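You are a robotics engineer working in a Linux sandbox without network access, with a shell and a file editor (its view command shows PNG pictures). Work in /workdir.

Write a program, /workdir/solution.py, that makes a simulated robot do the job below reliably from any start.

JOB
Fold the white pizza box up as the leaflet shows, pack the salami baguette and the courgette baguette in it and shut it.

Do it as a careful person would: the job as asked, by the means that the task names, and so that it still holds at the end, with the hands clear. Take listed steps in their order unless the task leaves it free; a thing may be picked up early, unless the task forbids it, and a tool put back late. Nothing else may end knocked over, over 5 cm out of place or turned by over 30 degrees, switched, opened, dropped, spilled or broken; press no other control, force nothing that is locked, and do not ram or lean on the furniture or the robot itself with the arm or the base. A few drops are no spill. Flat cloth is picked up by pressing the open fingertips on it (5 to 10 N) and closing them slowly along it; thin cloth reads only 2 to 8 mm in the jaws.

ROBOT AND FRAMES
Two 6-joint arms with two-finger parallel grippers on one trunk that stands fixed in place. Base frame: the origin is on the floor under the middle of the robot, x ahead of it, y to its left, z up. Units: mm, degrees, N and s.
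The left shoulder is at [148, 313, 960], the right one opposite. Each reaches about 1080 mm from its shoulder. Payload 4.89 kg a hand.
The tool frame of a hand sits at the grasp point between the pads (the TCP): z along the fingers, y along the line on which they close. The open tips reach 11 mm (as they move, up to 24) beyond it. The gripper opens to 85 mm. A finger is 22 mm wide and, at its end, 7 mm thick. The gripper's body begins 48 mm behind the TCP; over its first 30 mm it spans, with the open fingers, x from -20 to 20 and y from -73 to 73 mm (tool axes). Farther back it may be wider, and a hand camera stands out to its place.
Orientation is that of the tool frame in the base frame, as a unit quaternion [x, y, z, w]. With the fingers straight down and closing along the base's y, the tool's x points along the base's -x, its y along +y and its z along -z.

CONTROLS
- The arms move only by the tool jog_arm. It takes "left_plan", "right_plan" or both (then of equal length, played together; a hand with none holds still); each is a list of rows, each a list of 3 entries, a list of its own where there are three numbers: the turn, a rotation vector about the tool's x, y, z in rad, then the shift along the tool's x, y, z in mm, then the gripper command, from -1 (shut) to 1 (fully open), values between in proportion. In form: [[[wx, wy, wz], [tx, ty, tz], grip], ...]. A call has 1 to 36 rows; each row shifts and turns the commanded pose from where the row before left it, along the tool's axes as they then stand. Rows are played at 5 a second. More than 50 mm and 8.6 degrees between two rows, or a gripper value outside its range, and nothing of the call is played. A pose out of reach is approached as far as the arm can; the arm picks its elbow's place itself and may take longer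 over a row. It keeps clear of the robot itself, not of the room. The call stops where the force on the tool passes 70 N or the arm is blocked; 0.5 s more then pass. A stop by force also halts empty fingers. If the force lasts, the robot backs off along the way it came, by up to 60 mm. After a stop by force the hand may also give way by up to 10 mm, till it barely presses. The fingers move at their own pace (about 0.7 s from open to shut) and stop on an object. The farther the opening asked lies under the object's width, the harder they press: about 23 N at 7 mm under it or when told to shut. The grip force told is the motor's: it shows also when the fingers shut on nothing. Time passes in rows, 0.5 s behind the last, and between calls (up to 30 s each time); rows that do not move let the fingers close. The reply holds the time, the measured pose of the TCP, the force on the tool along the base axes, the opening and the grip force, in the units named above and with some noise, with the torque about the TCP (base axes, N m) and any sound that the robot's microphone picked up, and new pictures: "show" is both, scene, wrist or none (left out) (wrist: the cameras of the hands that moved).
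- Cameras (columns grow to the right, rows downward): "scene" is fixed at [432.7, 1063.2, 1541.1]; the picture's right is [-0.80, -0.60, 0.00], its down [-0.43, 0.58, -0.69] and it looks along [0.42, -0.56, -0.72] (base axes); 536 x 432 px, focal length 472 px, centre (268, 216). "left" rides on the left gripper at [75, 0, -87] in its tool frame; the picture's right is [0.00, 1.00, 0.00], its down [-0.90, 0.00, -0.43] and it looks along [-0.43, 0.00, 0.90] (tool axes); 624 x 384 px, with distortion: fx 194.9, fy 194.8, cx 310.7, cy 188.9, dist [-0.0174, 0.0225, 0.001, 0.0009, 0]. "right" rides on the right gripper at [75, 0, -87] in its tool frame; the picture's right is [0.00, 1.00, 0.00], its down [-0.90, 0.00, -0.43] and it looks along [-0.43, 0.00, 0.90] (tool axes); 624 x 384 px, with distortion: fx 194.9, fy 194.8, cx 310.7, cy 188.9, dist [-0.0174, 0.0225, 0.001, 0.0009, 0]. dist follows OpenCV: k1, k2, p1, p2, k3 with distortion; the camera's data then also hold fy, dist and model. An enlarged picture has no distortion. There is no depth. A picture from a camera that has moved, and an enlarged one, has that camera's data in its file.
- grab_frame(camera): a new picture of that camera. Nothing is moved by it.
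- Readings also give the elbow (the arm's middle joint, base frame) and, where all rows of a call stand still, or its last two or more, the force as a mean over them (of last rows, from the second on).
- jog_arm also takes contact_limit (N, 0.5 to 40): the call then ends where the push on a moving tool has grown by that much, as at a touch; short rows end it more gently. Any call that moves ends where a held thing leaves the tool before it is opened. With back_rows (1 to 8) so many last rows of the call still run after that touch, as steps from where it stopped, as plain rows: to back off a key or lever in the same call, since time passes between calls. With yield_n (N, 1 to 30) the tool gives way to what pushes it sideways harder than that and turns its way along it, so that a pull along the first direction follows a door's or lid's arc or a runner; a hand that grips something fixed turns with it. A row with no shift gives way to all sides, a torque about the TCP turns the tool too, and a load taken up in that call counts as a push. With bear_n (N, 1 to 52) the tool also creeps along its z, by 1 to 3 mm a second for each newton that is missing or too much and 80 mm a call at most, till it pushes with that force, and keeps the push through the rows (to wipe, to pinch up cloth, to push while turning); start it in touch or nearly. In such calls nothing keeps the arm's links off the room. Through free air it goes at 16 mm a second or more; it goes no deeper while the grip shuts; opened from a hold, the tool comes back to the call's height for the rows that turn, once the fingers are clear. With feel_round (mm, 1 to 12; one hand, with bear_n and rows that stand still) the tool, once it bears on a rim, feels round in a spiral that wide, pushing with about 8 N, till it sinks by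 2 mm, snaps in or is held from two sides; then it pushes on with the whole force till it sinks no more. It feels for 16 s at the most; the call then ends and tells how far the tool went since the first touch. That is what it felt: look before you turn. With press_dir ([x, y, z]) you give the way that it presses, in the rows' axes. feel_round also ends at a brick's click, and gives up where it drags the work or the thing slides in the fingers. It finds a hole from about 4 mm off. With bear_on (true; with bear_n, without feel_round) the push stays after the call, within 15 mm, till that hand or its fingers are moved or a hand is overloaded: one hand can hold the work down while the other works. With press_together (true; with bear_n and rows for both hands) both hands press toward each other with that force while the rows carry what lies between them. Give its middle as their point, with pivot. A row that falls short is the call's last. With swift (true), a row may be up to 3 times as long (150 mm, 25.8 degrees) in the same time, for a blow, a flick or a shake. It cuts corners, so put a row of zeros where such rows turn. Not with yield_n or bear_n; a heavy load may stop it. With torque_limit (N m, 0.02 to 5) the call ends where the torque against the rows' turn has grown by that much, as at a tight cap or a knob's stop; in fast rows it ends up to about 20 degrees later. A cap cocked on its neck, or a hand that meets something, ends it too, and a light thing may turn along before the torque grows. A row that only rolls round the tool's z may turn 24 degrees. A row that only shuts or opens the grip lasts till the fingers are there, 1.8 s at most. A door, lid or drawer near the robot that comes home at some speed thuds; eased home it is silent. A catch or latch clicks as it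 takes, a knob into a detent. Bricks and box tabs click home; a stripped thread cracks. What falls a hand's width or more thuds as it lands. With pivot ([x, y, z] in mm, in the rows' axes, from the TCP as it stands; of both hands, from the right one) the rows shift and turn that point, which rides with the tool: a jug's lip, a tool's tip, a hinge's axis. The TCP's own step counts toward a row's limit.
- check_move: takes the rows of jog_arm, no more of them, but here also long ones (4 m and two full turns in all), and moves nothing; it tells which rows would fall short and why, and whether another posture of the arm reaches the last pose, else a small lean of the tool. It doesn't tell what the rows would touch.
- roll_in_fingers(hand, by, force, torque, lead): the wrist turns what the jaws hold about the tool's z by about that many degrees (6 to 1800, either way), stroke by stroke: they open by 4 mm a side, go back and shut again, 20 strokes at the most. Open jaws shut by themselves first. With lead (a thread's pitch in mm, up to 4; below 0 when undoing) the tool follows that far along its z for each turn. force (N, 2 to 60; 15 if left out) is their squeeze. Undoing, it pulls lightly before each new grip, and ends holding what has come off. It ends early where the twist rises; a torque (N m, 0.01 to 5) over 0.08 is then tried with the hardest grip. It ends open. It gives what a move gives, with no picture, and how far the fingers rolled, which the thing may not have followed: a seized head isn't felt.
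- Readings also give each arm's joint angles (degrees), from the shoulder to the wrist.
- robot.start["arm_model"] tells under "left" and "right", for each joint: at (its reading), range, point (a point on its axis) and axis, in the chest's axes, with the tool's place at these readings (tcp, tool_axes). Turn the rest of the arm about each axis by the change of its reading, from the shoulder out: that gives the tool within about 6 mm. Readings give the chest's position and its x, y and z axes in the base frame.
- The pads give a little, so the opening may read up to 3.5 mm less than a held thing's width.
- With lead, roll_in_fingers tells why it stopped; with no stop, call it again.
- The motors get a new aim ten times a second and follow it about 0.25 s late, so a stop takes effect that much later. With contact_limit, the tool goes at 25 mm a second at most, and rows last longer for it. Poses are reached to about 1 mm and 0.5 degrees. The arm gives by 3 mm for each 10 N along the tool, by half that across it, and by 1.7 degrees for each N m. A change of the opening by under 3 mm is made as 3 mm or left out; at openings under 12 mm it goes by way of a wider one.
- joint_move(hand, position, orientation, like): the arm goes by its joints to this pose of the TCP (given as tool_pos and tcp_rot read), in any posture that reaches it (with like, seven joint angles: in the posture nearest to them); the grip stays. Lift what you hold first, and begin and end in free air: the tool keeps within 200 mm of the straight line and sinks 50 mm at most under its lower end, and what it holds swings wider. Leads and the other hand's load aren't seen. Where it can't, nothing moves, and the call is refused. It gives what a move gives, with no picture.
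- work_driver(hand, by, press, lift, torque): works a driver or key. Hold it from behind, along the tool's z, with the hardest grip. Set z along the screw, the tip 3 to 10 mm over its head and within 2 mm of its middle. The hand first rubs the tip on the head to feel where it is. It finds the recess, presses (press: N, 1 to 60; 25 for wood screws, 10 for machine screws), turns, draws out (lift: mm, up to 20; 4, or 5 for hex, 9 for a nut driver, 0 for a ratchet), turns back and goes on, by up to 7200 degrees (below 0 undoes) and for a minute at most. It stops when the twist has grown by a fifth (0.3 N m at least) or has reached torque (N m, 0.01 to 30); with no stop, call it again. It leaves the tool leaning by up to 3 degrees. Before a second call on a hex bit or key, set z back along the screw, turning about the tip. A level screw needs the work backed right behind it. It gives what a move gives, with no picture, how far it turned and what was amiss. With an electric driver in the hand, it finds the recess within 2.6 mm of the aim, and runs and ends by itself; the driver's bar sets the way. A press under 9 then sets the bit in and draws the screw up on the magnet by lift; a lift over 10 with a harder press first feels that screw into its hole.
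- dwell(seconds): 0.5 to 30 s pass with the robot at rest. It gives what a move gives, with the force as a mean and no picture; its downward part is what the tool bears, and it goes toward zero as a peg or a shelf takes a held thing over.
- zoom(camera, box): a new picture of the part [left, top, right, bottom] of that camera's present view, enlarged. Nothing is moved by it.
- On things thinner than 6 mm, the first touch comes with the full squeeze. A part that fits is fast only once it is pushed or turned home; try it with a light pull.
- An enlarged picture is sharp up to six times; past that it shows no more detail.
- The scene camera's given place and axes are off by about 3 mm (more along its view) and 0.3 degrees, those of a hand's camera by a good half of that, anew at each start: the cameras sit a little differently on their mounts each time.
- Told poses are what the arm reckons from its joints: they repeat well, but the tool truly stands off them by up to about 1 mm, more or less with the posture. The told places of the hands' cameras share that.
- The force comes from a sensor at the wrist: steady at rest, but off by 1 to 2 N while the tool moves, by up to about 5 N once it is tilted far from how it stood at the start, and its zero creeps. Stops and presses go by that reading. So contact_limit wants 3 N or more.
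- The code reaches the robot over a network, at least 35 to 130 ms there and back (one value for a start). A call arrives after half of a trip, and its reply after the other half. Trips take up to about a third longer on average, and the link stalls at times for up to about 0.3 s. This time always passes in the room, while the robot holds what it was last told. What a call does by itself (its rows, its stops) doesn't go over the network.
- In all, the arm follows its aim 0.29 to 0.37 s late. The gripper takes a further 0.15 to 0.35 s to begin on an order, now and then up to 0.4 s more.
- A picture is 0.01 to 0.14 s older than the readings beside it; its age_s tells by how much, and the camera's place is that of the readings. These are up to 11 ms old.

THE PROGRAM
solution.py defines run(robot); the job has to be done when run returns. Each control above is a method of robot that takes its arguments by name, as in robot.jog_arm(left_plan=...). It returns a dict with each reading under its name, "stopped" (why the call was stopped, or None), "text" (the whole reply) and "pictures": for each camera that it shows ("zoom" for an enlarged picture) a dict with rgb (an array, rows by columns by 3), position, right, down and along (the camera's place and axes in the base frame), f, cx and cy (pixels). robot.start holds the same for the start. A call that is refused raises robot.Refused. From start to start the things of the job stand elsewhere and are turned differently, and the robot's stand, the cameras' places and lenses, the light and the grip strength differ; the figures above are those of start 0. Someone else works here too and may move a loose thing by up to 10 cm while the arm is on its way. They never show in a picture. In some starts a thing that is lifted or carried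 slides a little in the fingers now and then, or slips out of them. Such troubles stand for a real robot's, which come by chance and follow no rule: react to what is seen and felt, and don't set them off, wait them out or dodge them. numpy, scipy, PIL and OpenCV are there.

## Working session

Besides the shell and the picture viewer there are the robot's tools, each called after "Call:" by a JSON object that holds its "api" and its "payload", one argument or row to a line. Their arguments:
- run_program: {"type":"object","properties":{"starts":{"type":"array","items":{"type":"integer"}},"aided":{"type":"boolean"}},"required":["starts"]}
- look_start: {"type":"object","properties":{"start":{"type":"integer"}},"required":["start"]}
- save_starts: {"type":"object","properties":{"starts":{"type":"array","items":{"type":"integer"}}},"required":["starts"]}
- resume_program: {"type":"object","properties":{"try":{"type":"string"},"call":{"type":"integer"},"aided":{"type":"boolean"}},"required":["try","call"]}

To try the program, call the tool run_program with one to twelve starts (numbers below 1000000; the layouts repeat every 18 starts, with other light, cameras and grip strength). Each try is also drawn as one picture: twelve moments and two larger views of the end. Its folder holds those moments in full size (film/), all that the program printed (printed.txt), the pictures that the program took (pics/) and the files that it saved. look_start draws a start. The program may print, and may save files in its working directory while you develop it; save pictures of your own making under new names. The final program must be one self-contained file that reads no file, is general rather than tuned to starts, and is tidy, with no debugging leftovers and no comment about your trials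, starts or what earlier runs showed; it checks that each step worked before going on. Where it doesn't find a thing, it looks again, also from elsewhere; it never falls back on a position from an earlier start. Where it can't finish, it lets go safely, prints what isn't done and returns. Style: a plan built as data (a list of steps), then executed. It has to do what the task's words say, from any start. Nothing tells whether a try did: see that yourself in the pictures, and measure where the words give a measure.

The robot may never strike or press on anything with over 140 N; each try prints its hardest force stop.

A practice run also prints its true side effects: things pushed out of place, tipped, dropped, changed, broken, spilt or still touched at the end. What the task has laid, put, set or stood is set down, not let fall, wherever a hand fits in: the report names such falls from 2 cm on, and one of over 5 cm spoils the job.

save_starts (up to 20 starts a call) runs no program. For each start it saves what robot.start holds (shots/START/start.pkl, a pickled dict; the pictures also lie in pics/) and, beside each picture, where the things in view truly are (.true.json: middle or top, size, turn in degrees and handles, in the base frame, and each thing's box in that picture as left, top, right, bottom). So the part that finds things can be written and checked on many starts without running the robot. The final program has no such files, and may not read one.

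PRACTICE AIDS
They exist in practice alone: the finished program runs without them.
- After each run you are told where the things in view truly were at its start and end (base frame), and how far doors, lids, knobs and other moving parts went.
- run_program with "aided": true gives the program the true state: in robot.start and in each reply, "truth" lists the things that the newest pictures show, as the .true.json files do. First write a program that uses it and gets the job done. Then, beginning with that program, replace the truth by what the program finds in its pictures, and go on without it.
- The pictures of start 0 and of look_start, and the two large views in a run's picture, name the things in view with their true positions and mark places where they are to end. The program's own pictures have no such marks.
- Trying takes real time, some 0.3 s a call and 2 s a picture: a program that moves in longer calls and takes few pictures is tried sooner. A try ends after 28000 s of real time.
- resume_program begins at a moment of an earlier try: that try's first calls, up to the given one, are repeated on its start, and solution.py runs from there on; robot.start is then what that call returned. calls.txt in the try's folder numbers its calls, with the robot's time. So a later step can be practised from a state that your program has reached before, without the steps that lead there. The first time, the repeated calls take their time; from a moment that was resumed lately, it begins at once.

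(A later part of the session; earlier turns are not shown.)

View /tmp/m.png

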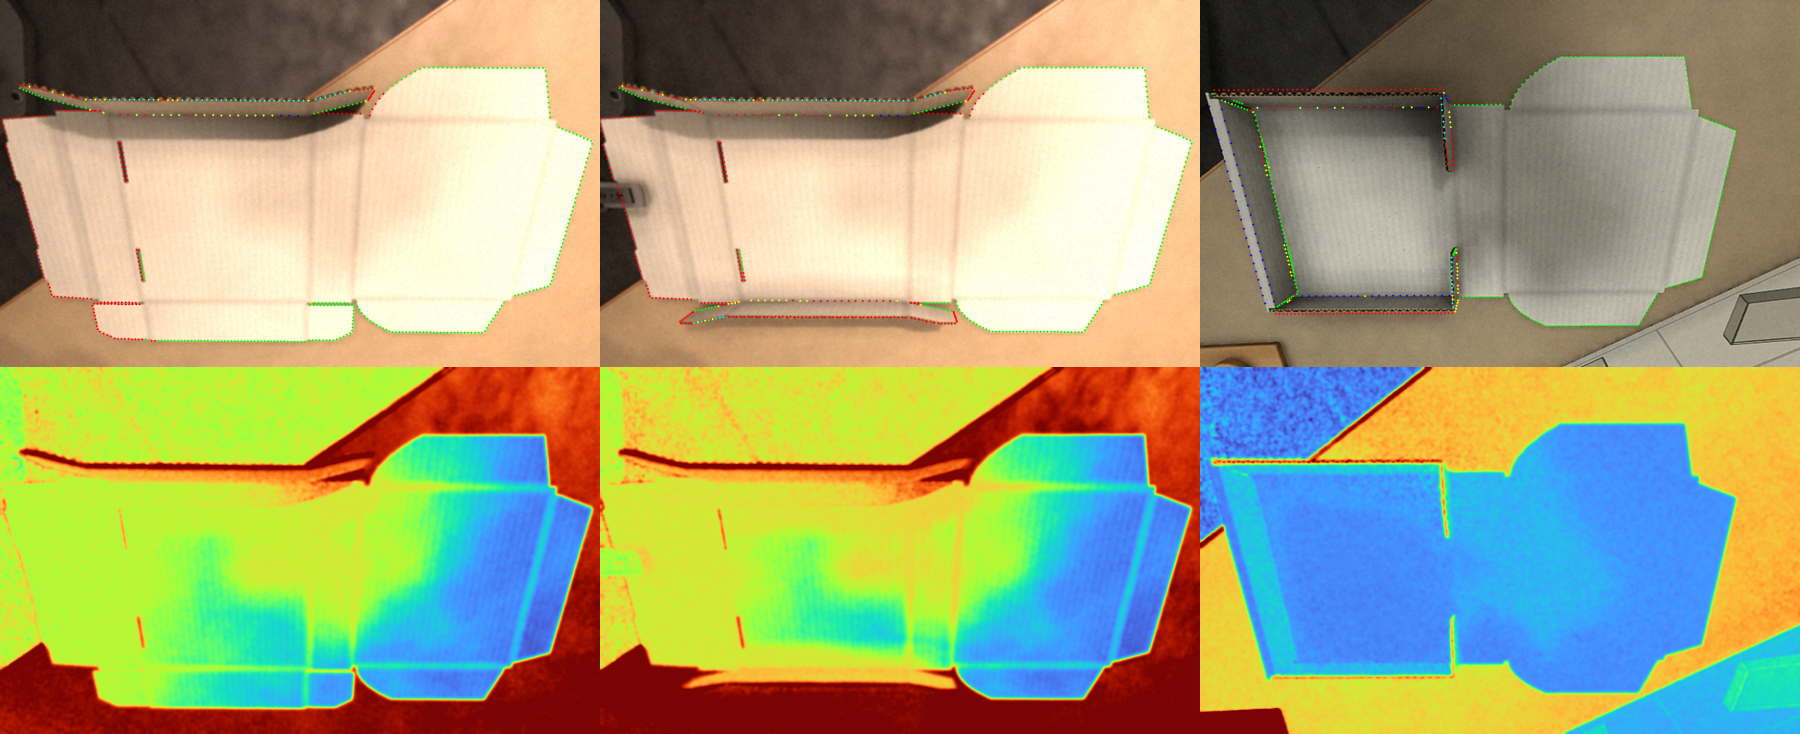

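```bash
cd /workdir && wc -l src/* dev/* && cat src/c1_eye.py
```

```text
   228 src/a_geo.py
   146 src/b_hand.py
   275 src/c1_eye.py
   112 src/c2_state.py
   502 src/d_job.py
    86 src/e_plan.py
     3 dev/brief.sh
     2 dev/build.sh
    13 dev/calib_all.py
   479 dev/d_job_fork.py
    15 dev/e1.py
    10 dev/e10.py
    16 dev/e11.py
    20 dev/e12.py
    21 dev/e13.py
    20 dev/e14.py
     8 dev/e15.py
     6 dev/e16.py
    10 dev/e17.py
     6 dev/e18.py
     6 dev/e19.py
    22 dev/e2.py
     6 dev/e20.py
    13 dev/e21.py
    21 dev/e22.py
    15 dev/e23.py
    22 dev/e24.py
    30 dev/e25.py
    21 dev/e26.py
     4 dev/e27.py
     5 dev/e28.py
    13 dev/e29.py
    20 dev/e3.py
    20 dev/e4.py
    31 dev/e5.py
    23 dev/e6.py
    22 dev/e7.py
    10 dev/e8.py
    14 dev/e9.py
    33 dev/eval_box.py
    20 dev/eval_food.py
    15 dev/gshow.py
    54 dev/kin.py
   119 dev/lib0.py
    18 dev/maps.py
    64 dev/mock.py
     0 dev/mounts.pkl
   420 dev/ops.py
    40 dev/rect.py
    42 dev/resume.py
    63 dev/shim.py
    61 dev/shim_old.py
     3 dev/state.py
    33 dev/vis.py
  3281 total

# ---------------------------------------------------------------- seeing

class Picture:
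    """An undistorted picture. White card is told from the table and from its brown cut edges by its colour."""

    def __init__(self, shot, mount):
        camera = np.array([shot["right"], shot["down"], shot["along"]])
        lens = np.array([[shot["f"], 0, shot["cx"]], [0, shot["f"], shot["cy"]], [0, 0, 1]])
        self.camera, self.eye, self.rays = camera, shot["position"] + mount @ camera, lens @ camera
        self.tone = np.log(cv2.GaussianBlur(shot["rgb"].astype(np.float32), (0, 0), 0.7) + 8)
        self.light, self.warmth = self.tone.mean(2), self.tone[..., 0] - self.tone[..., 2]
        bright = np.percentile(self.light, 90)
        tints = np.percentile(self.warmth[self.light > bright - 0.5], (5, 95))
        self.tint = cv2.GaussianBlur(self.warmth, (0, 0), 1) - min(tints[0], tints[1] - 0.28)
        self.lit = np.clip((self.light - bright + 0.9) / 0.2, -0.3, 1)
        self.card = np.minimum(np.clip((0.14 - self.tint) / 0.05, -1, 1), self.lit)

    def pixels(self, points):
        seen = (points - self.eye) @ self.rays.T
        return seen[..., :2] / np.maximum(seen[..., 2:], 1)

    @staticmethod
    def sample(layer, pixels):
        return ndimage.map_coordinates(layer, [pixels[..., 1], pixels[..., 0]], order=1, cval=np.nan)

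    def plan(self, z, step, reach):
        """A square grid on a level plane under the camera, and its pixels."""
        ticks = np.arange(-reach, reach + 1, step)
        grid = np.stack(np.broadcast_arrays(self.eye[0] + ticks[:, None], self.eye[1] + ticks, z), -1)
        return grid, self.pixels(grid)

    def match(self, layer, polygons, z, yaws, step, reach):
        """Lay a flat shape over a layer: for each place, the best score (1 is perfect) and the yaw that gives it."""
        grid, pixels = self.plan(z, step, reach)
        half = int(max(np.linalg.norm(p[:, :2], axis=1).max() for p in polygons) / step) + 6
        flat = np.pad(np.nan_to_num(self.sample(layer, pixels)), half).astype(np.float32)
        scores = []
        for yaw in yaws:
            shape = np.zeros((2 * half + 1,) * 2, np.float32)
            for polygon in polygons:
                corners = (polygon @ rot(Z, yaw).T)[:, 1::-1] / step + half
                cv2.fillConvexPoly(shape, cv2.convexHull(np.round(16 * corners).astype(np.int32)), 1, shift=4)
            rim = cv2.dilate(shape, cv2.getStructuringElement(cv2.MORPH_ELLIPSE, (11, 11))) - shape
            scores.append(cv2.matchTemplate(flat, shape / shape.sum() - rim / rim.sum(), cv2.TM_CCORR) / 2)
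        return grid, np.max(scores, 0), np.asarray(yaws)[np.argmax(scores, 0)]


def crease_line(panel):
    across = np.array([panel.out[1], -panel.out[0]]) * panel.breadth / 2
    return [[panel.hinge - across, panel.hinge + across]]


FOLDS = {name: sample_cuts(crease_line(PANELS[name]), 8) for name in HINGES}
BORDER = sample_cuts(mirrored([(75.4, 168), (75.4, 305)]) + [[(-65, y), (65, y)] for y in (157.4, 315.6)])
OUTLINES = {name: np.vstack([EDGES[n].points for n in EDGES if n == name]
                            + [FOLDS[n].points for n in HINGES if name in (n, PANELS[n].parent)]) for name in PANELS}
STEP, LINE, FOLD = range(3)
ON_TABLE, IN_SPACE = ("x", "y", "yaw"), ("x", "y", "yaw", "z")
Marks = namedtuple("Marks", "points pixels normals kind weight inside")


def marks(picture, box, names):
    """Where the edges of some panels show. A cut edge is a step from white, or a dark line where its
    corrugation faces the camera, as is the border printed on the lid; a bent crease is a change of shade."""
    found = []

    def add(frame, edge, offset, kind, weight, facing):
        def place(points):
            return points @ np.swapaxes(frame[..., :3, :3], -1, -2) + frame[..., None, :3, 3]
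        flat = edge.points + offset
        points = place(flat)
        pixels = picture.pixels(points)
        along = picture.pixels(place(flat + np.cross(Z, edge.outward))) - pixels
        length = np.linalg.norm(along, axis=-1) + 1e-6
        normals = along[..., ::-1] * (-1, 1) * (facing / length)[..., None]
        inside = picture.pixels(place(flat - 14 * edge.outward))
        found.append(Marks(points, pixels, normals, (kind + 0 * length)[..., None],
                           (weight * np.minimum(length, 1))[..., None], inside))

    def eye_in(frame):
        return (picture.eye - frame[..., None, :3, 3]) @ frame[..., :3, :3] - CARD / 2 * Z

    for name in names:
        if "front ear" in name and np.min(box["front"]) > 75:
            continue
        frame = box.frame(name)
        eye = eye_in(frame)
        facing = np.where(eye[..., 2] > 0, 1, -1)
        if name in EDGES:
            sight = eye - EDGES[name].points
            fluted = (sight * EDGES[name].outward).sum(-1) > 0.35 * np.linalg.norm(sight, axis=-1)
            height = CARD / 2 * (1 + facing * ~fluted)
            add(frame, EDGES[name], height[..., None] * Z, np.where(fluted, LINE, STEP), 1, facing)
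        if name in FOLDS:
            angle = np.asarray(box[name])[..., None]
            side = np.where((facing > 0) & (eye_in(box.frame(PANELS[name].parent))[..., 2] > 0), 1, -1)
            corner = Z + np.tan(np.radians(np.clip(angle, 0, 100)) / 2)[..., None] * (*PANELS[name].out, 0)
            add(frame, FOLDS[name], CARD / 2 * (Z + side[..., None] * corner), FOLD, angle > 35, facing)
        if name == "lid":
            add(frame, BORDER, 0, LINE, eye[..., 2] < -100, facing)
    lead = np.broadcast_shapes(*(m.points.shape[:-2] for m in found))
    return Marks(*(np.concatenate([np.broadcast_to(a, lead + a.shape[-2:]) for a in field], -2) for field in zip(*found)))


def hidden(picture, box, points, panels=PANELS):
    """Which points lie behind some panel."""
    behind = np.zeros(points.shape[:-1], bool)
    for name in panels:
        flatten = np.linalg.inv(box.frame(name) @ pose(p=CARD / 2 * Z))
        eye, flat = apply(flatten, picture.eye), apply(flatten, points)
        through = flat + (eye - flat) * (flat[..., 2:] / (flat[..., 2:] - eye[2] + 1e-9))
        within = (through > OUTLINES[name].min(0)) & (through < OUTLINES[name].max(0))
        behind |= within[..., :2].all(-1) & (flat[..., 2] * np.sign(eye[2]) < -0.6 * CARD)
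    return behind


def contrast(picture, seen, shift=0.0, flank=2.0):
    """How clearly each mark shows, when shifted across itself."""
    span = np.where(seen.kind == LINE, 2.5, flank)
    spots = np.array([seen.pixels + (shift + k * span) * seen.normals for k in (-1, 0, 1)])
    light, cold = picture.sample(picture.light, spots), -3 * picture.sample(picture.warmth, spots)
    inner, middle, outer = light + cold
    line = 0.7 * np.minimum(inner, outer) + 0.3 * np.maximum(inner, outer) - middle
    return np.where(seen.kind[..., 0] == LINE, line, np.hypot(light[0] - light[2], cold[0] - cold[2]) - 0.05) / 0.45


def evidence(picture, seen):
    """For each mark, how much the picture speaks for it (up to 0.7) or against it."""
    broad = ((seen.pixels - seen.inside) * seen.normals).sum(-1) > 4.5
    table = (picture.sample(picture.tint, seen.inside) > 0.19) & broad & (seen.kind[..., 0] != FOLD)
    return np.nan_to_num(np.tanh(np.maximum(contrast(picture, seen), 0)) - 0.3 - table) * seen.weight[..., 0]


def branch(name):
    return [name] + [n for child in HINGES if PANELS[child].parent == name for n in branch(child)]


def lattice(*ticks):
    return [a.ravel() for a in np.meshgrid(*ticks)]


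def likeness(picture, box):
    """The share of the box's edges that the picture bears out."""
    seen = marks(picture, box, PANELS)
    shown = ~hidden(picture, box, seen.points)
    return evidence(picture, seen)[shown].sum() / (seen.weight[shown].sum() + 1) / 0.7


def scan_place(picture, box, names):
    ticks = np.arange(-9, 10, 2.25)
    x, y, yaw = lattice(ticks, ticks, ticks / 3)
    shown = ~hidden(picture, box, marks(picture, box, names).points)
    best = np.argmax(evidence(picture, marks(picture, box.nudged(x, y, yaw), names)) @ shown)
    return box.nudged(x[best], y[best], yaw[best])


def scan_creases(picture, box, guesses):
    """The best of some guesses for a crease and for creases beyond it. The present angles are favoured."""
    moving = branch(next(iter(guesses)))
    guesses = {name: np.append(angles, box[name]) for name, angles in guesses.items()}
    seen = marks(picture, box.bent(**guesses), moving)
    shown = ~hidden(picture, box, seen.points, [name for name in PANELS if name not in moving])
    change = sum(np.abs(angles - box[name]) for name, angles in guesses.items())
    best = np.argmax((evidence(picture, seen) * shown).sum(-1) - np.minimum(change / 5, 2))
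    return box.bent(**{name: angles[best] for name, angles in guesses.items()})


def refine(picture, box, free, names=PANELS):
    """Adjust the free values together, till the marks lie on the edges found beside them."""
    shifts = np.arange(-3, 3.1, 0.25)
    for _ in range(4):
        seen = marks(picture, box, names)
        profile = np.nan_to_num(contrast(picture, seen, shifts[:, None, None], flank=1))
        miss = shifts[profile.argmax(0)]
        trust = (seen.weight[:, 0] * np.clip(2 * profile.max(0) - 0.3, 0, 1) * (np.abs(miss) < 3)
                 * ~hidden(picture, box, seen.points))
        nudged = marks(picture, box.nudged(**dict(zip(free, 1e-3 * np.eye(len(free))))), names)
        slopes = ((nudged.pixels - seen.pixels) * seen.normals).sum(-1) / 1e-3
        trust *= np.abs(slopes).max(0) < 30
        step, weight = 0, trust
        for _ in range(5):
            step = np.linalg.solve(slopes * weight @ slopes.T + 0.2 * np.eye(len(free)), slopes * weight @ miss)
            weight = trust / (1 + ((miss - step @ slopes) / 0.7) ** 2)
        box = box.nudged(**dict(zip(free, step)))
    return box


def silhouette_place(picture, box, turn):
    """Search the whole picture for the box's outline, turned by up to so many degrees."""
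    home = box.at((0, 0, 0))
    eye = home.middle + (picture.eye[2] - box.z) * Z
    corners = [apply(home.frame(name), OUTLINES[name]) for name in PANELS]
    shadows = [eye + (c - eye) * (box.z - eye[2]) / (c[:, 2:] - eye[2]) for c in corners]
    grid, score, yaw = picture.match(picture.card, shadows, box.z, box.yaw + np.arange(-turn, turn + 1, 2), 4, 500)
    best = np.unravel_index(score.argmax(), score.shape)
    return box.at((*grid[best][:2], yaw[best]))


def edge_place(picture, box):
    """Search round a guess for where the cut edges bound the card. Slower, but true to a standing lid."""
    ticks, yaws = np.arange(-120, 121, 10), np.arange(-32, 33, 4)
    x, y = lattice(ticks, ticks)
    scores = []
    for yaw in yaws:
        seen = marks(picture, box.nudged(x, y, yaw), PANELS)
        inner, outer = picture.sample(picture.card, np.array([seen.pixels + k * seen.normals for k in (-6, 6)]))
        scores.append(np.nansum((np.maximum(inner, outer) - np.minimum(inner, outer) / 2) * seen.weight[..., 0], -1))
    turn, best = np.unravel_index(np.argmax(scores), np.shape(scores))
    return box.nudged(x[best], y[best], yaws[turn])


def crease_guesses(loose):
    """What to try for the creases that are free to move, each before those beyond it."""
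    guesses = {name: {name: np.arange(-24 if "ear" in name else 0, 91 if name == "back" else 125, 1.5)}
               for name in HINGES if name not in ("top", "lid")}
    front, roll = lattice(np.arange(0.0, 70, 2), np.arange(0.0, 112, 3))
    front, roll = np.append(front, 90), np.append(roll, 180)
    top = np.interp(roll, (50, 95, 180), (0, 22, 90))
    guesses["front"] = {"front": front, "top": top, "inner": roll - top}
    if "lid" in loose:
        both, flap = lattice(np.r_[70:120:0.3, 120:185:1.0], np.arange(63.0, 92, 4))
        back = np.interp(both, (70, 95, 160, 184), (46, 49.5, 85, 88))
        guesses["back"] = {"back": back, "lid": both - back, "flap": flap}
    return [guesses[name] for name in guesses if name in loose]


def fit_box(picture, box, loose, anchor, place):
    """Measure a box that lies within a centimetre of a guess, beginning with the anchor panels."""
    box = refine(picture, scan_place(picture, box, anchor), place, anchor)
    for guesses in 2 * crease_guesses(loose):
        box = scan_creases(picture, box, guesses)
    return refine(picture, box, [name for name in (*place, *loose) if name != "top"])


def find_box(picture, box, loose=(), turn=40, place=ON_TABLE):
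    """The box, near a guess or wherever its outline is, or None if the picture does not show it."""
    def best_fit(*guesses):
        fits = [fit_box(picture, guess, loose, anchor, place) for guess, anchor in guesses]
        return max(fits, key=lambda fit: likeness(picture, fit))

    rigid = [name for name in PANELS if not any(name in branch(crease) for crease in loose)]
    best = best_fit((box, PANELS), (box, rigid), (silhouette_place(picture, box, turn), rigid))
    if likeness(picture, best) < 0.45:
        best = best_fit((best, PANELS), (edge_place(picture, box), rigid))
    return best if likeness(picture, best) > 0.3 else None


def find_baguettes(picture, z):
    """The baguettes that a picture shows, by their red and green topping, taken to lie at a height."""
    red, green, blue = np.moveaxis(picture.tone, 2, 0)
    leafy = np.clip((1.35 * green - red - 0.35 * blue - 0.1) / 0.1, 0, 1)
    topping = np.maximum(np.clip((red - 2 * green + blue - 0.1) / 0.15, 0, 1), leafy)
    arc = np.arange(5, 360, 10)
    outline = np.stack([TOPPING[1] / 2 * cosd(arc) + (TOPPING[0] - TOPPING[1]) / 2 * np.sign(cosd(arc)),
                        TOPPING[1] / 2 * sind(arc), 0 * arc], 1)
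    height = picture.eye[2] - z
    grid, score, yaw = picture.match(2 * topping, [outline], z + TOPPING[2], np.arange(0, 180, 2.0),
                                     height / 210, 1.1 * height)
    found = {}
    while score.max() > 0.4:
        best = np.unravel_index(score.argmax(), score.shape)
        food = Food(*grid[best][:2], yaw[best], z)
        spine = picture.pixels(apply(food.frame, [(u, 0, TOPPING[2]) for u in range(-50, 51, 2)]))
        found.setdefault(COURGETTE if np.nanmean(picture.sample(leafy, spine)) > 0.3 else SALAMI, food)
        score[np.all(np.abs(apply(np.linalg.inv(food.frame), grid)[..., :2]) < TOPPING[:2], axis=-1)] = 0
    return found


def find_table_edge(picture, z):
    """The x at which the dark floor gives way to the table, or None."""
    grid, pixels = picture.plan(z, 1, 450)
    light = picture.sample(picture.light, pixels)
    step = np.nansum(np.tanh(2 * (light[6:] - light[:-6])) * (picture.sample(picture.lit, pixels[6:]) > 0), axis=1)
    return grid[3 + np.argmax(step > 0.9 * step.max()), 0, 0] if step.max() > 400 else None
```

```bash
cd /workdir && cat src/a_geo.py src/b_hand.py src/c2_state.py
```

```text
"""Fold the pizza box as its leaflet shows, pack both baguettes and shut it.

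Card springs back, so every fold is bent past its angle until it rests where it is wanted. The left hand
folds and looks, the right hand holds. PLAN at the end lists the steps, each with the test that it must pass.
Units are mm, degrees, N and s; a pose is a 4 x 4 matrix in the base frame.
"""
from collections import namedtuple
from contextlib import suppress

import cv2
import numpy as np
from scipy import ndimage
from scipy.spatial.transform import Rotation


class Trouble(Exception):
    """A step did not go as planned."""


# ---------------------------------------------------------------- poses

X, Y, Z = np.eye(3)
DOWN = np.diag([-1.0, 1.0, -1.0])


def sind(a):
    return np.sin(np.radians(a))


def cosd(a):
    return np.cos(np.radians(a))


def wrap(a, period=360):
    return (a + period / 2) % period - period / 2


def rot(axis, angle):
    return Rotation.from_rotvec(np.multiply.outer(np.radians(angle), axis)).as_matrix()


def pose(R=np.eye(3), p=(0, 0, 0)):
    M = np.zeros(np.broadcast_shapes(np.shape(R)[:-2], np.shape(p)[:-1]) + (4, 4))
    M[..., :3, :3], M[..., :3, 3], M[..., 3, 3] = R, p, 1
    return M


def apply(M, points):
    return np.asarray(points, float) @ M[:3, :3].T + M[:3, 3]


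def about(point, axis, angle):
    R = rot(axis, angle)
    return pose(R, point - R @ point)


def placed(R, point, tool_point):
    """The pose with orientation R that puts a point of the tool at a point in space."""
    return pose(R, np.asarray(point, float) - R @ tool_point)


def axes(y, z):
    return np.stack([np.cross(y, z), y, z], 1)


def raised(M, height):
    return pose(p=(0, 0, height)) @ M


def backed(M, distance):
    return M @ pose(p=(0, 0, -distance))


def ramp(keys, counts):
    """Even steps from key to key, without the first key."""
    return [k for a, b, n in zip(keys, keys[1:], counts) for k in np.linspace(a, b, n + 1)[1:]]


def tip(width):
    """How far the fingertips stand beyond the TCP at this opening."""
    return np.sqrt(57.5 ** 2 - (width / 2 - 5.6) ** 2) - 33.0


# ---------------------------------------------------------------- the box

CARD = 3.0
SET = 0.6  # the share of a long-held bend that a crease keeps
WALL_TOP = 50.5

# Flat coordinates: origin under the middle of the floor, y toward the lid, x away from the robot.
# Each panel has its parent, a point of its crease, the way it extends from there, its size and its cut edges.
Panel = namedtuple("Panel", "parent hinge out length breadth cuts")


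def mirrored(*lines):
    return list(lines) + [[(-x, y) for x, y in reversed(line)] for line in lines]


def side_panels(name, s):
    def cut(*line):
        return [[(s * x, y) for x, y in line[::s]]]
    return {
        name: Panel("floor", (91.5 * s, 0), (s, 0), 48.3, 176, cut((139.8, -93), (139.8, 95))),
        name + " front ear": Panel(name, (116 * s, -93.2), (0, -1), 60.6, 40, cut(
            (94.9, -96), (94.9, -153.2), (128, -153.2), (138, -133.2), (138, -96))),
        name + " back ear": Panel(name, (116 * s, 93.2), (0, 1), 57.0, 40, cut(
            (138, 97), (138, 130), (128, 150), (94.9, 150), (94.9, 97))),
        name + " wing": Panel("lid", (87.6 * s, 260), (s, 0), 39.8, 124, cut(
            (88, 151.2), (97.9, 154.9), (105.9, 161.3), (112.4, 168.5), (119.7, 180.4), (127.4, 196),
            (127.4, 307), (88, 323))),
    }


PANELS = {
    "floor": Panel(None, (0, 0), (0, 1), 0, 0, mirrored([(32, -87.6), (69, -87.6)], [(69, -91), (32, -91)])),
    "front": Panel("floor", (0, -96.5), (0, -1), 47.8, 176, mirrored([(93, -144.3), (93, -100)])),
    "top": Panel("front", (0, -144.3), (0, -1), 6.7, 176, []),
    "inner": Panel("top", (0, -151), (0, -1), 47.2, 172, [[(-32, -197.6), (32, -197.6)]] + mirrored(
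        [(35, -200.5), (67, -200.5)], [(70, -197.6), (86.5, -197.6), (89, -151)])),
    "back": Panel("floor", (0, 96.5), (0, 1), 48.5, 176, mirrored([(92, 98), (92, 145)])),
    "lid": Panel("back", (0, 145), (0, 1), 183.0, 172, []),
    "flap": Panel("lid", (0, 328), (0, 1), 42.0, 160, [[(82.5, 331), (70.5, 369.3), (-70.5, 369.3), (-82.5, 331)]]),
    **side_panels("near", -1),
    **side_panels("far", 1),
}
HINGES = [name for name in PANELS if name != "floor"]
Edge = namedtuple("Edge", "points outward")


def sample_cuts(lines, spacing=4.0):
    """Points along cut edges, which run anticlockwise round their panel, and the way out of it at each."""
    points, outward = [], []
    for line in lines:
        for a, b in zip(np.array(line, float), np.array(line[1:], float)):
            length = np.linalg.norm(b - a)
            count = max(1, int(length / spacing))
            points += [(*(a + (b - a) * (k + 0.5) / count), 0) for k in range(count)]
            outward += [((b - a)[1] / length, (a - b)[0] / length, 0)] * count
    return Edge(np.array(points), np.array(outward))


EDGES = {name: sample_cuts(panel.cuts) for name, panel in PANELS.items() if panel.cuts}


class Box:
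    """Where the box lies, and the angle of each crease. With arrays for some of these, it is a row of guesses."""

    def __init__(self, x, y, yaw, z, angles=None):
        self.x, self.y, self.yaw, self.z = x, y, yaw, z
        self.angles = dict.fromkeys(HINGES, 0.0) if angles is None else angles
        self.base = pose(rot(Z, yaw), np.stack(np.broadcast_arrays(x, y, z), -1))

    def __getitem__(self, name):
        return self.angles[name]

    @property
    def place(self):
        return np.array([self.x, self.y, self.yaw])

    @property
    def middle(self):
        """The point of the table under the middle of the box as it is now folded."""
        along = np.concatenate([apply(self.at((0, 0, 0)).frame(name), EDGES[name].points)[:, 1] for name in EDGES])
        return apply(self.base, (0, (along.min() + along.max()) / 2, 0))

    def at(self, place):
        return Box(*place, self.z, self.angles)

    def bent(self, **angles):
        return Box(self.x, self.y, self.yaw, self.z, {**self.angles, **angles})

    def nudged(self, x=0, y=0, yaw=0, z=0, **turns):
        angles = {name: angle + turns.get(name, 0) for name, angle in self.angles.items()}
        return Box(self.x + x, self.y + y, self.yaw + yaw, self.z + z, angles)

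    def frame(self, name):
        """From a panel's flat coordinates to the base frame."""
        panel = PANELS[name]
        if panel.parent is None:
            return self.base
        axis = np.array([panel.out[1], -panel.out[0], 0.0])
        return self.frame(panel.parent) @ about(np.array([*panel.hinge, CARD / 2]), axis, self[name])

    def crease(self, name, along=0.0):
        panel = PANELS[name]
        out = np.array([*panel.out, 0.0])
        across = np.cross(Z, out)
        local = pose(np.stack([out, across, Z], 1), np.array([*panel.hinge, 0]) + along * across)
        return Crease(self.frame(panel.parent) @ local, panel.length, out[1] - out[0])


class Crease(namedtuple("Crease", "frame length hand")):
    """Poses of the left tool at a crease. Its frame has x along the unbent panel and z off the inner face."""

    def moved(self, M):
        return self._replace(frame=M @ self.frame)

    @staticmethod
    def point(angle, radius, face=0):
        """A point of the panel: face is 1 on the inside, -1 on the outside and 0 in the middle of the card."""
        lift = face * CARD / 2
        return np.array([radius * cosd(angle) - lift * sind(angle), 0,
                         CARD / 2 + radius * sind(angle) + lift * cosd(angle)])

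    def jaws(self, slope, width, point, finger=0, swing=0):
        """Jaws across the crease, the fingers at a slope as a panel would be. The inner fingertip (finger -1),
        the outer one (1) or their middle (0) is at point; swing leans the tool along the crease."""
        R = axes(self.hand * np.array([sind(slope), 0, -cosd(slope)]), -np.array([cosd(slope), 0, sind(slope)]))
        return self.frame @ placed(R @ rot(Y, swing), point, [0, self.hand * finger * width / 2, tip(width)])

    def pinch(self, angle, radius, swing=0):
        """Holding the panel by its faces, with the fingertips at a radius from the crease."""
        return self.jaws(angle, CARD, self.point(angle, radius), swing=swing)


# ---------------------------------------------------------------- the baguettes

FOOD = (132.0, 50.0, 22.0)
TOPPING = (114.0, 40.0, 20.5)
SALAMI, COURGETTE = "salami baguette", "courgette baguette"


class Food(namedtuple("Food", "x y yaw z")):
    """Where a baguette lies: its middle, the way it points and the height of its underside."""

    @property
    def frame(self):
        return pose(rot(Z, self.yaw), (self.x, self.y, self.z))

# ---------------------------------------------------------------- the hands

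SHUT = 0.0
STILL = (None, None)


class Hand:
    """One arm. It keeps the pose last commanded, since the robot takes its moves as steps from there."""

    def __init__(self, robot, side):
        self.robot, self.side = robot, side
        self.reply = robot.start
        self.sounds = ""
        if side + "_tool_pos" not in self.reply:
            self.wait(0.5)
        self.aim = self.pose
        self.opening = self.width

    @property
    def pose(self):
        turn = Rotation.from_quat(self.reply[self.side + "_tcp_rot"])
        return pose(turn.as_matrix(), self.reply[self.side + "_tool_pos"])

    @property
    def width(self):
        return self.reply[self.side + "_grip_width"]

    def note(self, reply):
        self.reply = reply
        self.sounds += str(reply.get("heard", ""))

    def wait(self, seconds):
        """Rest, and return the mean force on the tool."""
        self.note(self.robot.dwell(seconds=seconds))
        return np.array(self.reply[self.side + "_mean force"])

    def squeeze(self):
        """The grip force, as the mean of a few readings."""
        return np.mean([self.robot.dwell(seconds=0.5)[self.side + "_gripper_force"] for _ in range(3)])

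    def sample(self, way, turn):
        """Cut waypoints (pose, opening[, mm a row]) into rows; None keeps the pose or the opening."""
        rows, last, last_width = [], self.aim, self.opening
        for goal, width, *pace in way:
            goal = last if goal is None else goal
            width = last_width if width is None else width
            spin = Rotation.from_matrix(last[:3, :3].T @ goal[:3, :3]).as_rotvec()
            shift = goal[:3, 3] - last[:3, 3]
            need = max(np.linalg.norm(shift) / (pace[0] if pace else 40), np.degrees(np.linalg.norm(spin)) / turn)
            for u in np.linspace(0, 1, max(1, int(np.ceil(need - 1e-6))) + 1)[1:]:
                rows.append((pose(last[:3, :3] @ cv2.Rodrigues(u * spin)[0], last[:3, 3] + u * shift),
                             last_width + u * (width - last_width)))
            last, last_width = goal, width
        return rows

    def plan(self, rows):
        steps = [np.linalg.inv(a) @ b for a, (b, _) in zip([self.aim] + [r[0] for r in rows], rows)]
        return [[Rotation.from_matrix(D[:3, :3]).as_rotvec().tolist(), D[:3, 3].tolist(),
                 float(np.clip(width / 42.5 - 1, -1, 1))] for D, (_, width) in zip(steps, rows)]

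    def move(self, way, turn=7.5, touch=None, give=15):
        """Follow the waypoints. With touch (N), stop at a push that strong and return True.
        The tool may end short by give, else the move has failed."""
        rows = self.sample(way, turn)
        options = {} if touch is None else {"contact_limit": touch}
        for _ in range(len(rows) + 12):
            part, rows = rows[:36], rows[36:]
            self.note(self.robot.jog_arm(**{self.side + "_plan": self.plan(part)}, **options))
            stop = self.reply["stopped"]
            self.aim, self.opening = part[-1]
            if stop:
                done = int(stop.split("row ")[1].split()[0].strip(":,;")) if "row " in stop else len(part)
                self.aim, self.opening = self.pose, part[min(done, len(part)) - 1][1]
                if "held thing" in stop:
                    rows = part[min(done, len(part)) - 1:] + rows
                elif touch is not None and "blocked" not in stop:
                    return True
                else:
                    raise Trouble(f"the {self.side} hand was {stop}")
            elif np.linalg.norm(self.pose[:3, 3] - self.aim[:3, 3]) > give:
                self.aim = self.pose
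                raise Trouble(f"the {self.side} hand fell short of its goal")
            if not rows:
                return False
        raise Trouble(f"the {self.side} hand keeps being stopped")

    def travel(self, *goals, width=None, pace=40):
        """Go through free air, leaning and turning separately so that the wrist never winds up, and take the
        pose that was reached as the start of the next move."""
        way, last = [], self.aim
        for goal in goals:
            a, b = self.split(last), self.split(goal)
            count = int(max(np.linalg.norm((b - a)[:3]) / pace, np.linalg.norm((b - a)[3:]) / 7.5)) + 1
            way += [(self.join(k), width) for k in ramp([a, b], [count])]
            last = goal
        self.move(way + [STILL], turn=8.5)
        self.aim = self.pose

    def reach(self, goal, width, above=80):
        """Come down to a pose from above."""
        self.travel(raised(goal, above), width=width)
        self.move([(goal, None, 25)])

    def bear_down(self, force):
        """Press down, and keep pressing while the other hand works."""
        self.note(self.robot.jog_arm(**{self.side + "_plan": self.plan([(self.aim, self.opening)] * 12)},
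                                     bear_n=force, bear_on=True, press_dir=(-self.aim[2, :3]).tolist()))
        self.aim = self.pose

    def rise(self, height):
        self.move([(raised(self.aim, min(height, 15)), None, 5), (raised(self.aim, height), None, 25)])

    @staticmethod
    def split(M):
        """A pose as position, lean from the vertical and turn about it."""
        axis = np.cross(-Z, M[:3, 2])
        lean = axis / max(np.linalg.norm(axis), 1e-9) * np.degrees(np.arccos(np.clip(-M[2, 2], -1, 1)))
        spin = rot(lean, -1) @ M[:3, :3] @ DOWN.T
        return np.array([*M[:3, 3], *lean[:2], np.degrees(np.arctan2(spin[1, 0], spin[0, 0]))])

    @staticmethod
    def join(k):
        return pose(rot([k[3], k[4], 0], 1) @ rot(Z, k[5]) @ DOWN, k[:3])

    def grip(self, width):
        """Set the opening and wait until the fingers have stopped."""
        self.opening = width
        self.move([STILL] * 4)
        self.settle()

    def settle(self):
        for _ in range(4):
            before = self.width
            self.wait(0.5)
            if abs(self.width - before) < 0.4:
                return

    def expect(self, low, high, what):
        if not low <= self.width <= high:
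            raise Trouble(f"the {self.side} hand holds no {what}: the fingers stand at {self.width:.1f} mm")

    def let_go(self, width, back=60):
        self.grip(width)
        self.move([(backed(self.aim, back), None, 15)])


# ---------------------------------------------------------------- what is known

LEFT_ARM_AXIS = np.array([60.0, 420.0])
RIGHT_REST = pose(DOWN, (520, -120, 1040))
TABLE, BOARD = 750.0, 12.0  # the usual height of a table and of a board on it, until they have been felt
BOX_WINDOW, WIDE_WINDOW, FOOD_WINDOW = [156, 0, 468, 192], [84, 0, 540, 215], [130, 20, 494, 300]
LOOKOUTS = [(740, 560), (670, 560), (760, 160), (760, 360), (700, 780), (660, 0)]
TRAY = dict.fromkeys(branch("near") + branch("far") + branch("front"), 90.0)


class Job:
    """The two hands, and what is known of the scene."""

    def __init__(self, robot):
        self.robot = robot
        self.left, self.right = Hand(robot, "left"), Hand(robot, "right")
        self.mount = np.zeros(3)
        self.box, self.edge = Box(*LOOKOUTS[0], 0, TABLE), None
        self.loose = branch("near") + branch("far") + ["inner"]
        self.food, self.packed, self.served = {}, {}, []
        self.hold = None
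        self.clicked = self.carrying = self.covered = False

    def note_food(self, name, food):
        """Remember where a baguette was seen, and which half of the box it lies in, if any."""
        self.food[name] = food
        ends = apply(np.linalg.inv(self.box.base) @ food.frame, [(u, 0, 0) for u in (-41, 41)])[:, :2]
        side = np.sign(ends[0, 0])
        self.packed.pop(name, None)
        if np.all(np.abs(ends - (40 * side, 0)) < (13, 60)):
            self.packed[name] = side

    def free_right(self):
        if self.hold == "thumb":
            self.right.move([(raised(self.right.aim, self.right.pose[2, 3] - self.right.aim[2, 3] + 24), None, 4)])
        elif self.hold is not None:
            self.right.grip(30)
        if self.hold is not None:
            self.right.move([(backed(self.right.aim, 70), None, 15)])
            self.right.travel(backed(raised(self.right.aim, 25), 80), RIGHT_REST)
        self.hold = None

    def free_left(self):
        hand = self.left
        hand.aim = hand.pose
        if self.carrying:
            hand.move([(raised(hand.aim, self.box.z + tip(FOOD[1]) - hand.aim[2, 3]), None, 3)], touch=3)
            self.carrying = False
        if hand.aim[2, 3] < self.box.z + 250:
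            hand.grip(min(max(hand.width + 8, 24), 85))
            clear = backed(hand.aim, 40)
            hand.move([(clear, None, 10), (raised(clear, self.box.z + 290 - clear[2, 3]), None, 20)], give=np.inf)
            hand.aim = hand.pose

    def let_go(self):
        """Set down what is carried, open both hands and take them clear of the box."""
        for release in (self.free_left, self.free_right):
            with suppress(Trouble, self.robot.Refused):
                release()

    def snap(self, window):
        self.left.wait(0.5)
        return Picture(self.robot.zoom(camera="left", box=window)["pictures"]["zoom"], self.mount)

    def view(self, point, yaw=0, height=420, window=BOX_WINDOW):
        """An enlarged picture from the left hand's camera, from a height over a point of the table."""
        R = rot(Z, yaw)
        spot = np.array([*point[:2], self.box.z]) + R @ (45, 0, height - 87)
        way = spot[:2] - LEFT_ARM_AXIS
        spot[:2] = LEFT_ARM_AXIS + way * min(1, 790 / np.linalg.norm(way))
        climb = np.clip(spot[2] - self.left.aim[2, 3] - 100, 0, 80)
        self.left.travel(raised(self.left.aim, climb), pose(R @ DOWN, spot), width=85)
        return self.snap(window)

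    def search(self, what, find, points=LOOKOUTS, height=420, window=WIDE_WINDOW):
        """Look from one place after another until a thing is found."""
        for point in points:
            found = find(self.view(point, 0, height, window))
            if found is not None:
                return found
        raise Trouble(f"the {what} is nowhere to be seen")

    def look(self):
        """Measure the box from straight above, and see what lies in it."""
        for _ in range(3):
            aimed = self.box
            picture = self.view(aimed.middle, aimed.yaw)
            seen = find_box(picture, aimed, self.loose)
            self.box = seen or self.search("box", lambda wide: find_box(wide, aimed, self.loose))
            if seen and np.linalg.norm(seen.middle - aimed.middle) < 50:
                break
        if self.clicked and self.box["front"] > 80:
            self.box = self.box.bent(**TRAY)
            showing = find_baguettes(picture, self.box.z + CARD)
            self.covered = not showing
            for name, food in showing.items():
                self.note_food(name, food)

    def spot_food(self, picture, name):
        food = find_baguettes(picture, self.box.z + BOARD).get(name)
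        if food is not None:
            self.note_food(name, food)
        return food

    def find_food(self, name):
        last = [self.food[name]] if name in self.food else []
        return self.search(name, lambda picture: self.spot_food(picture, name),
                           last + LOOKOUTS[2:] + LOOKOUTS[:2], 300, FOOD_WINDOW)

    def glance_at_food(self, name):
        return self.spot_food(self.snap(FOOD_WINDOW), name) or self.find_food(name)
```

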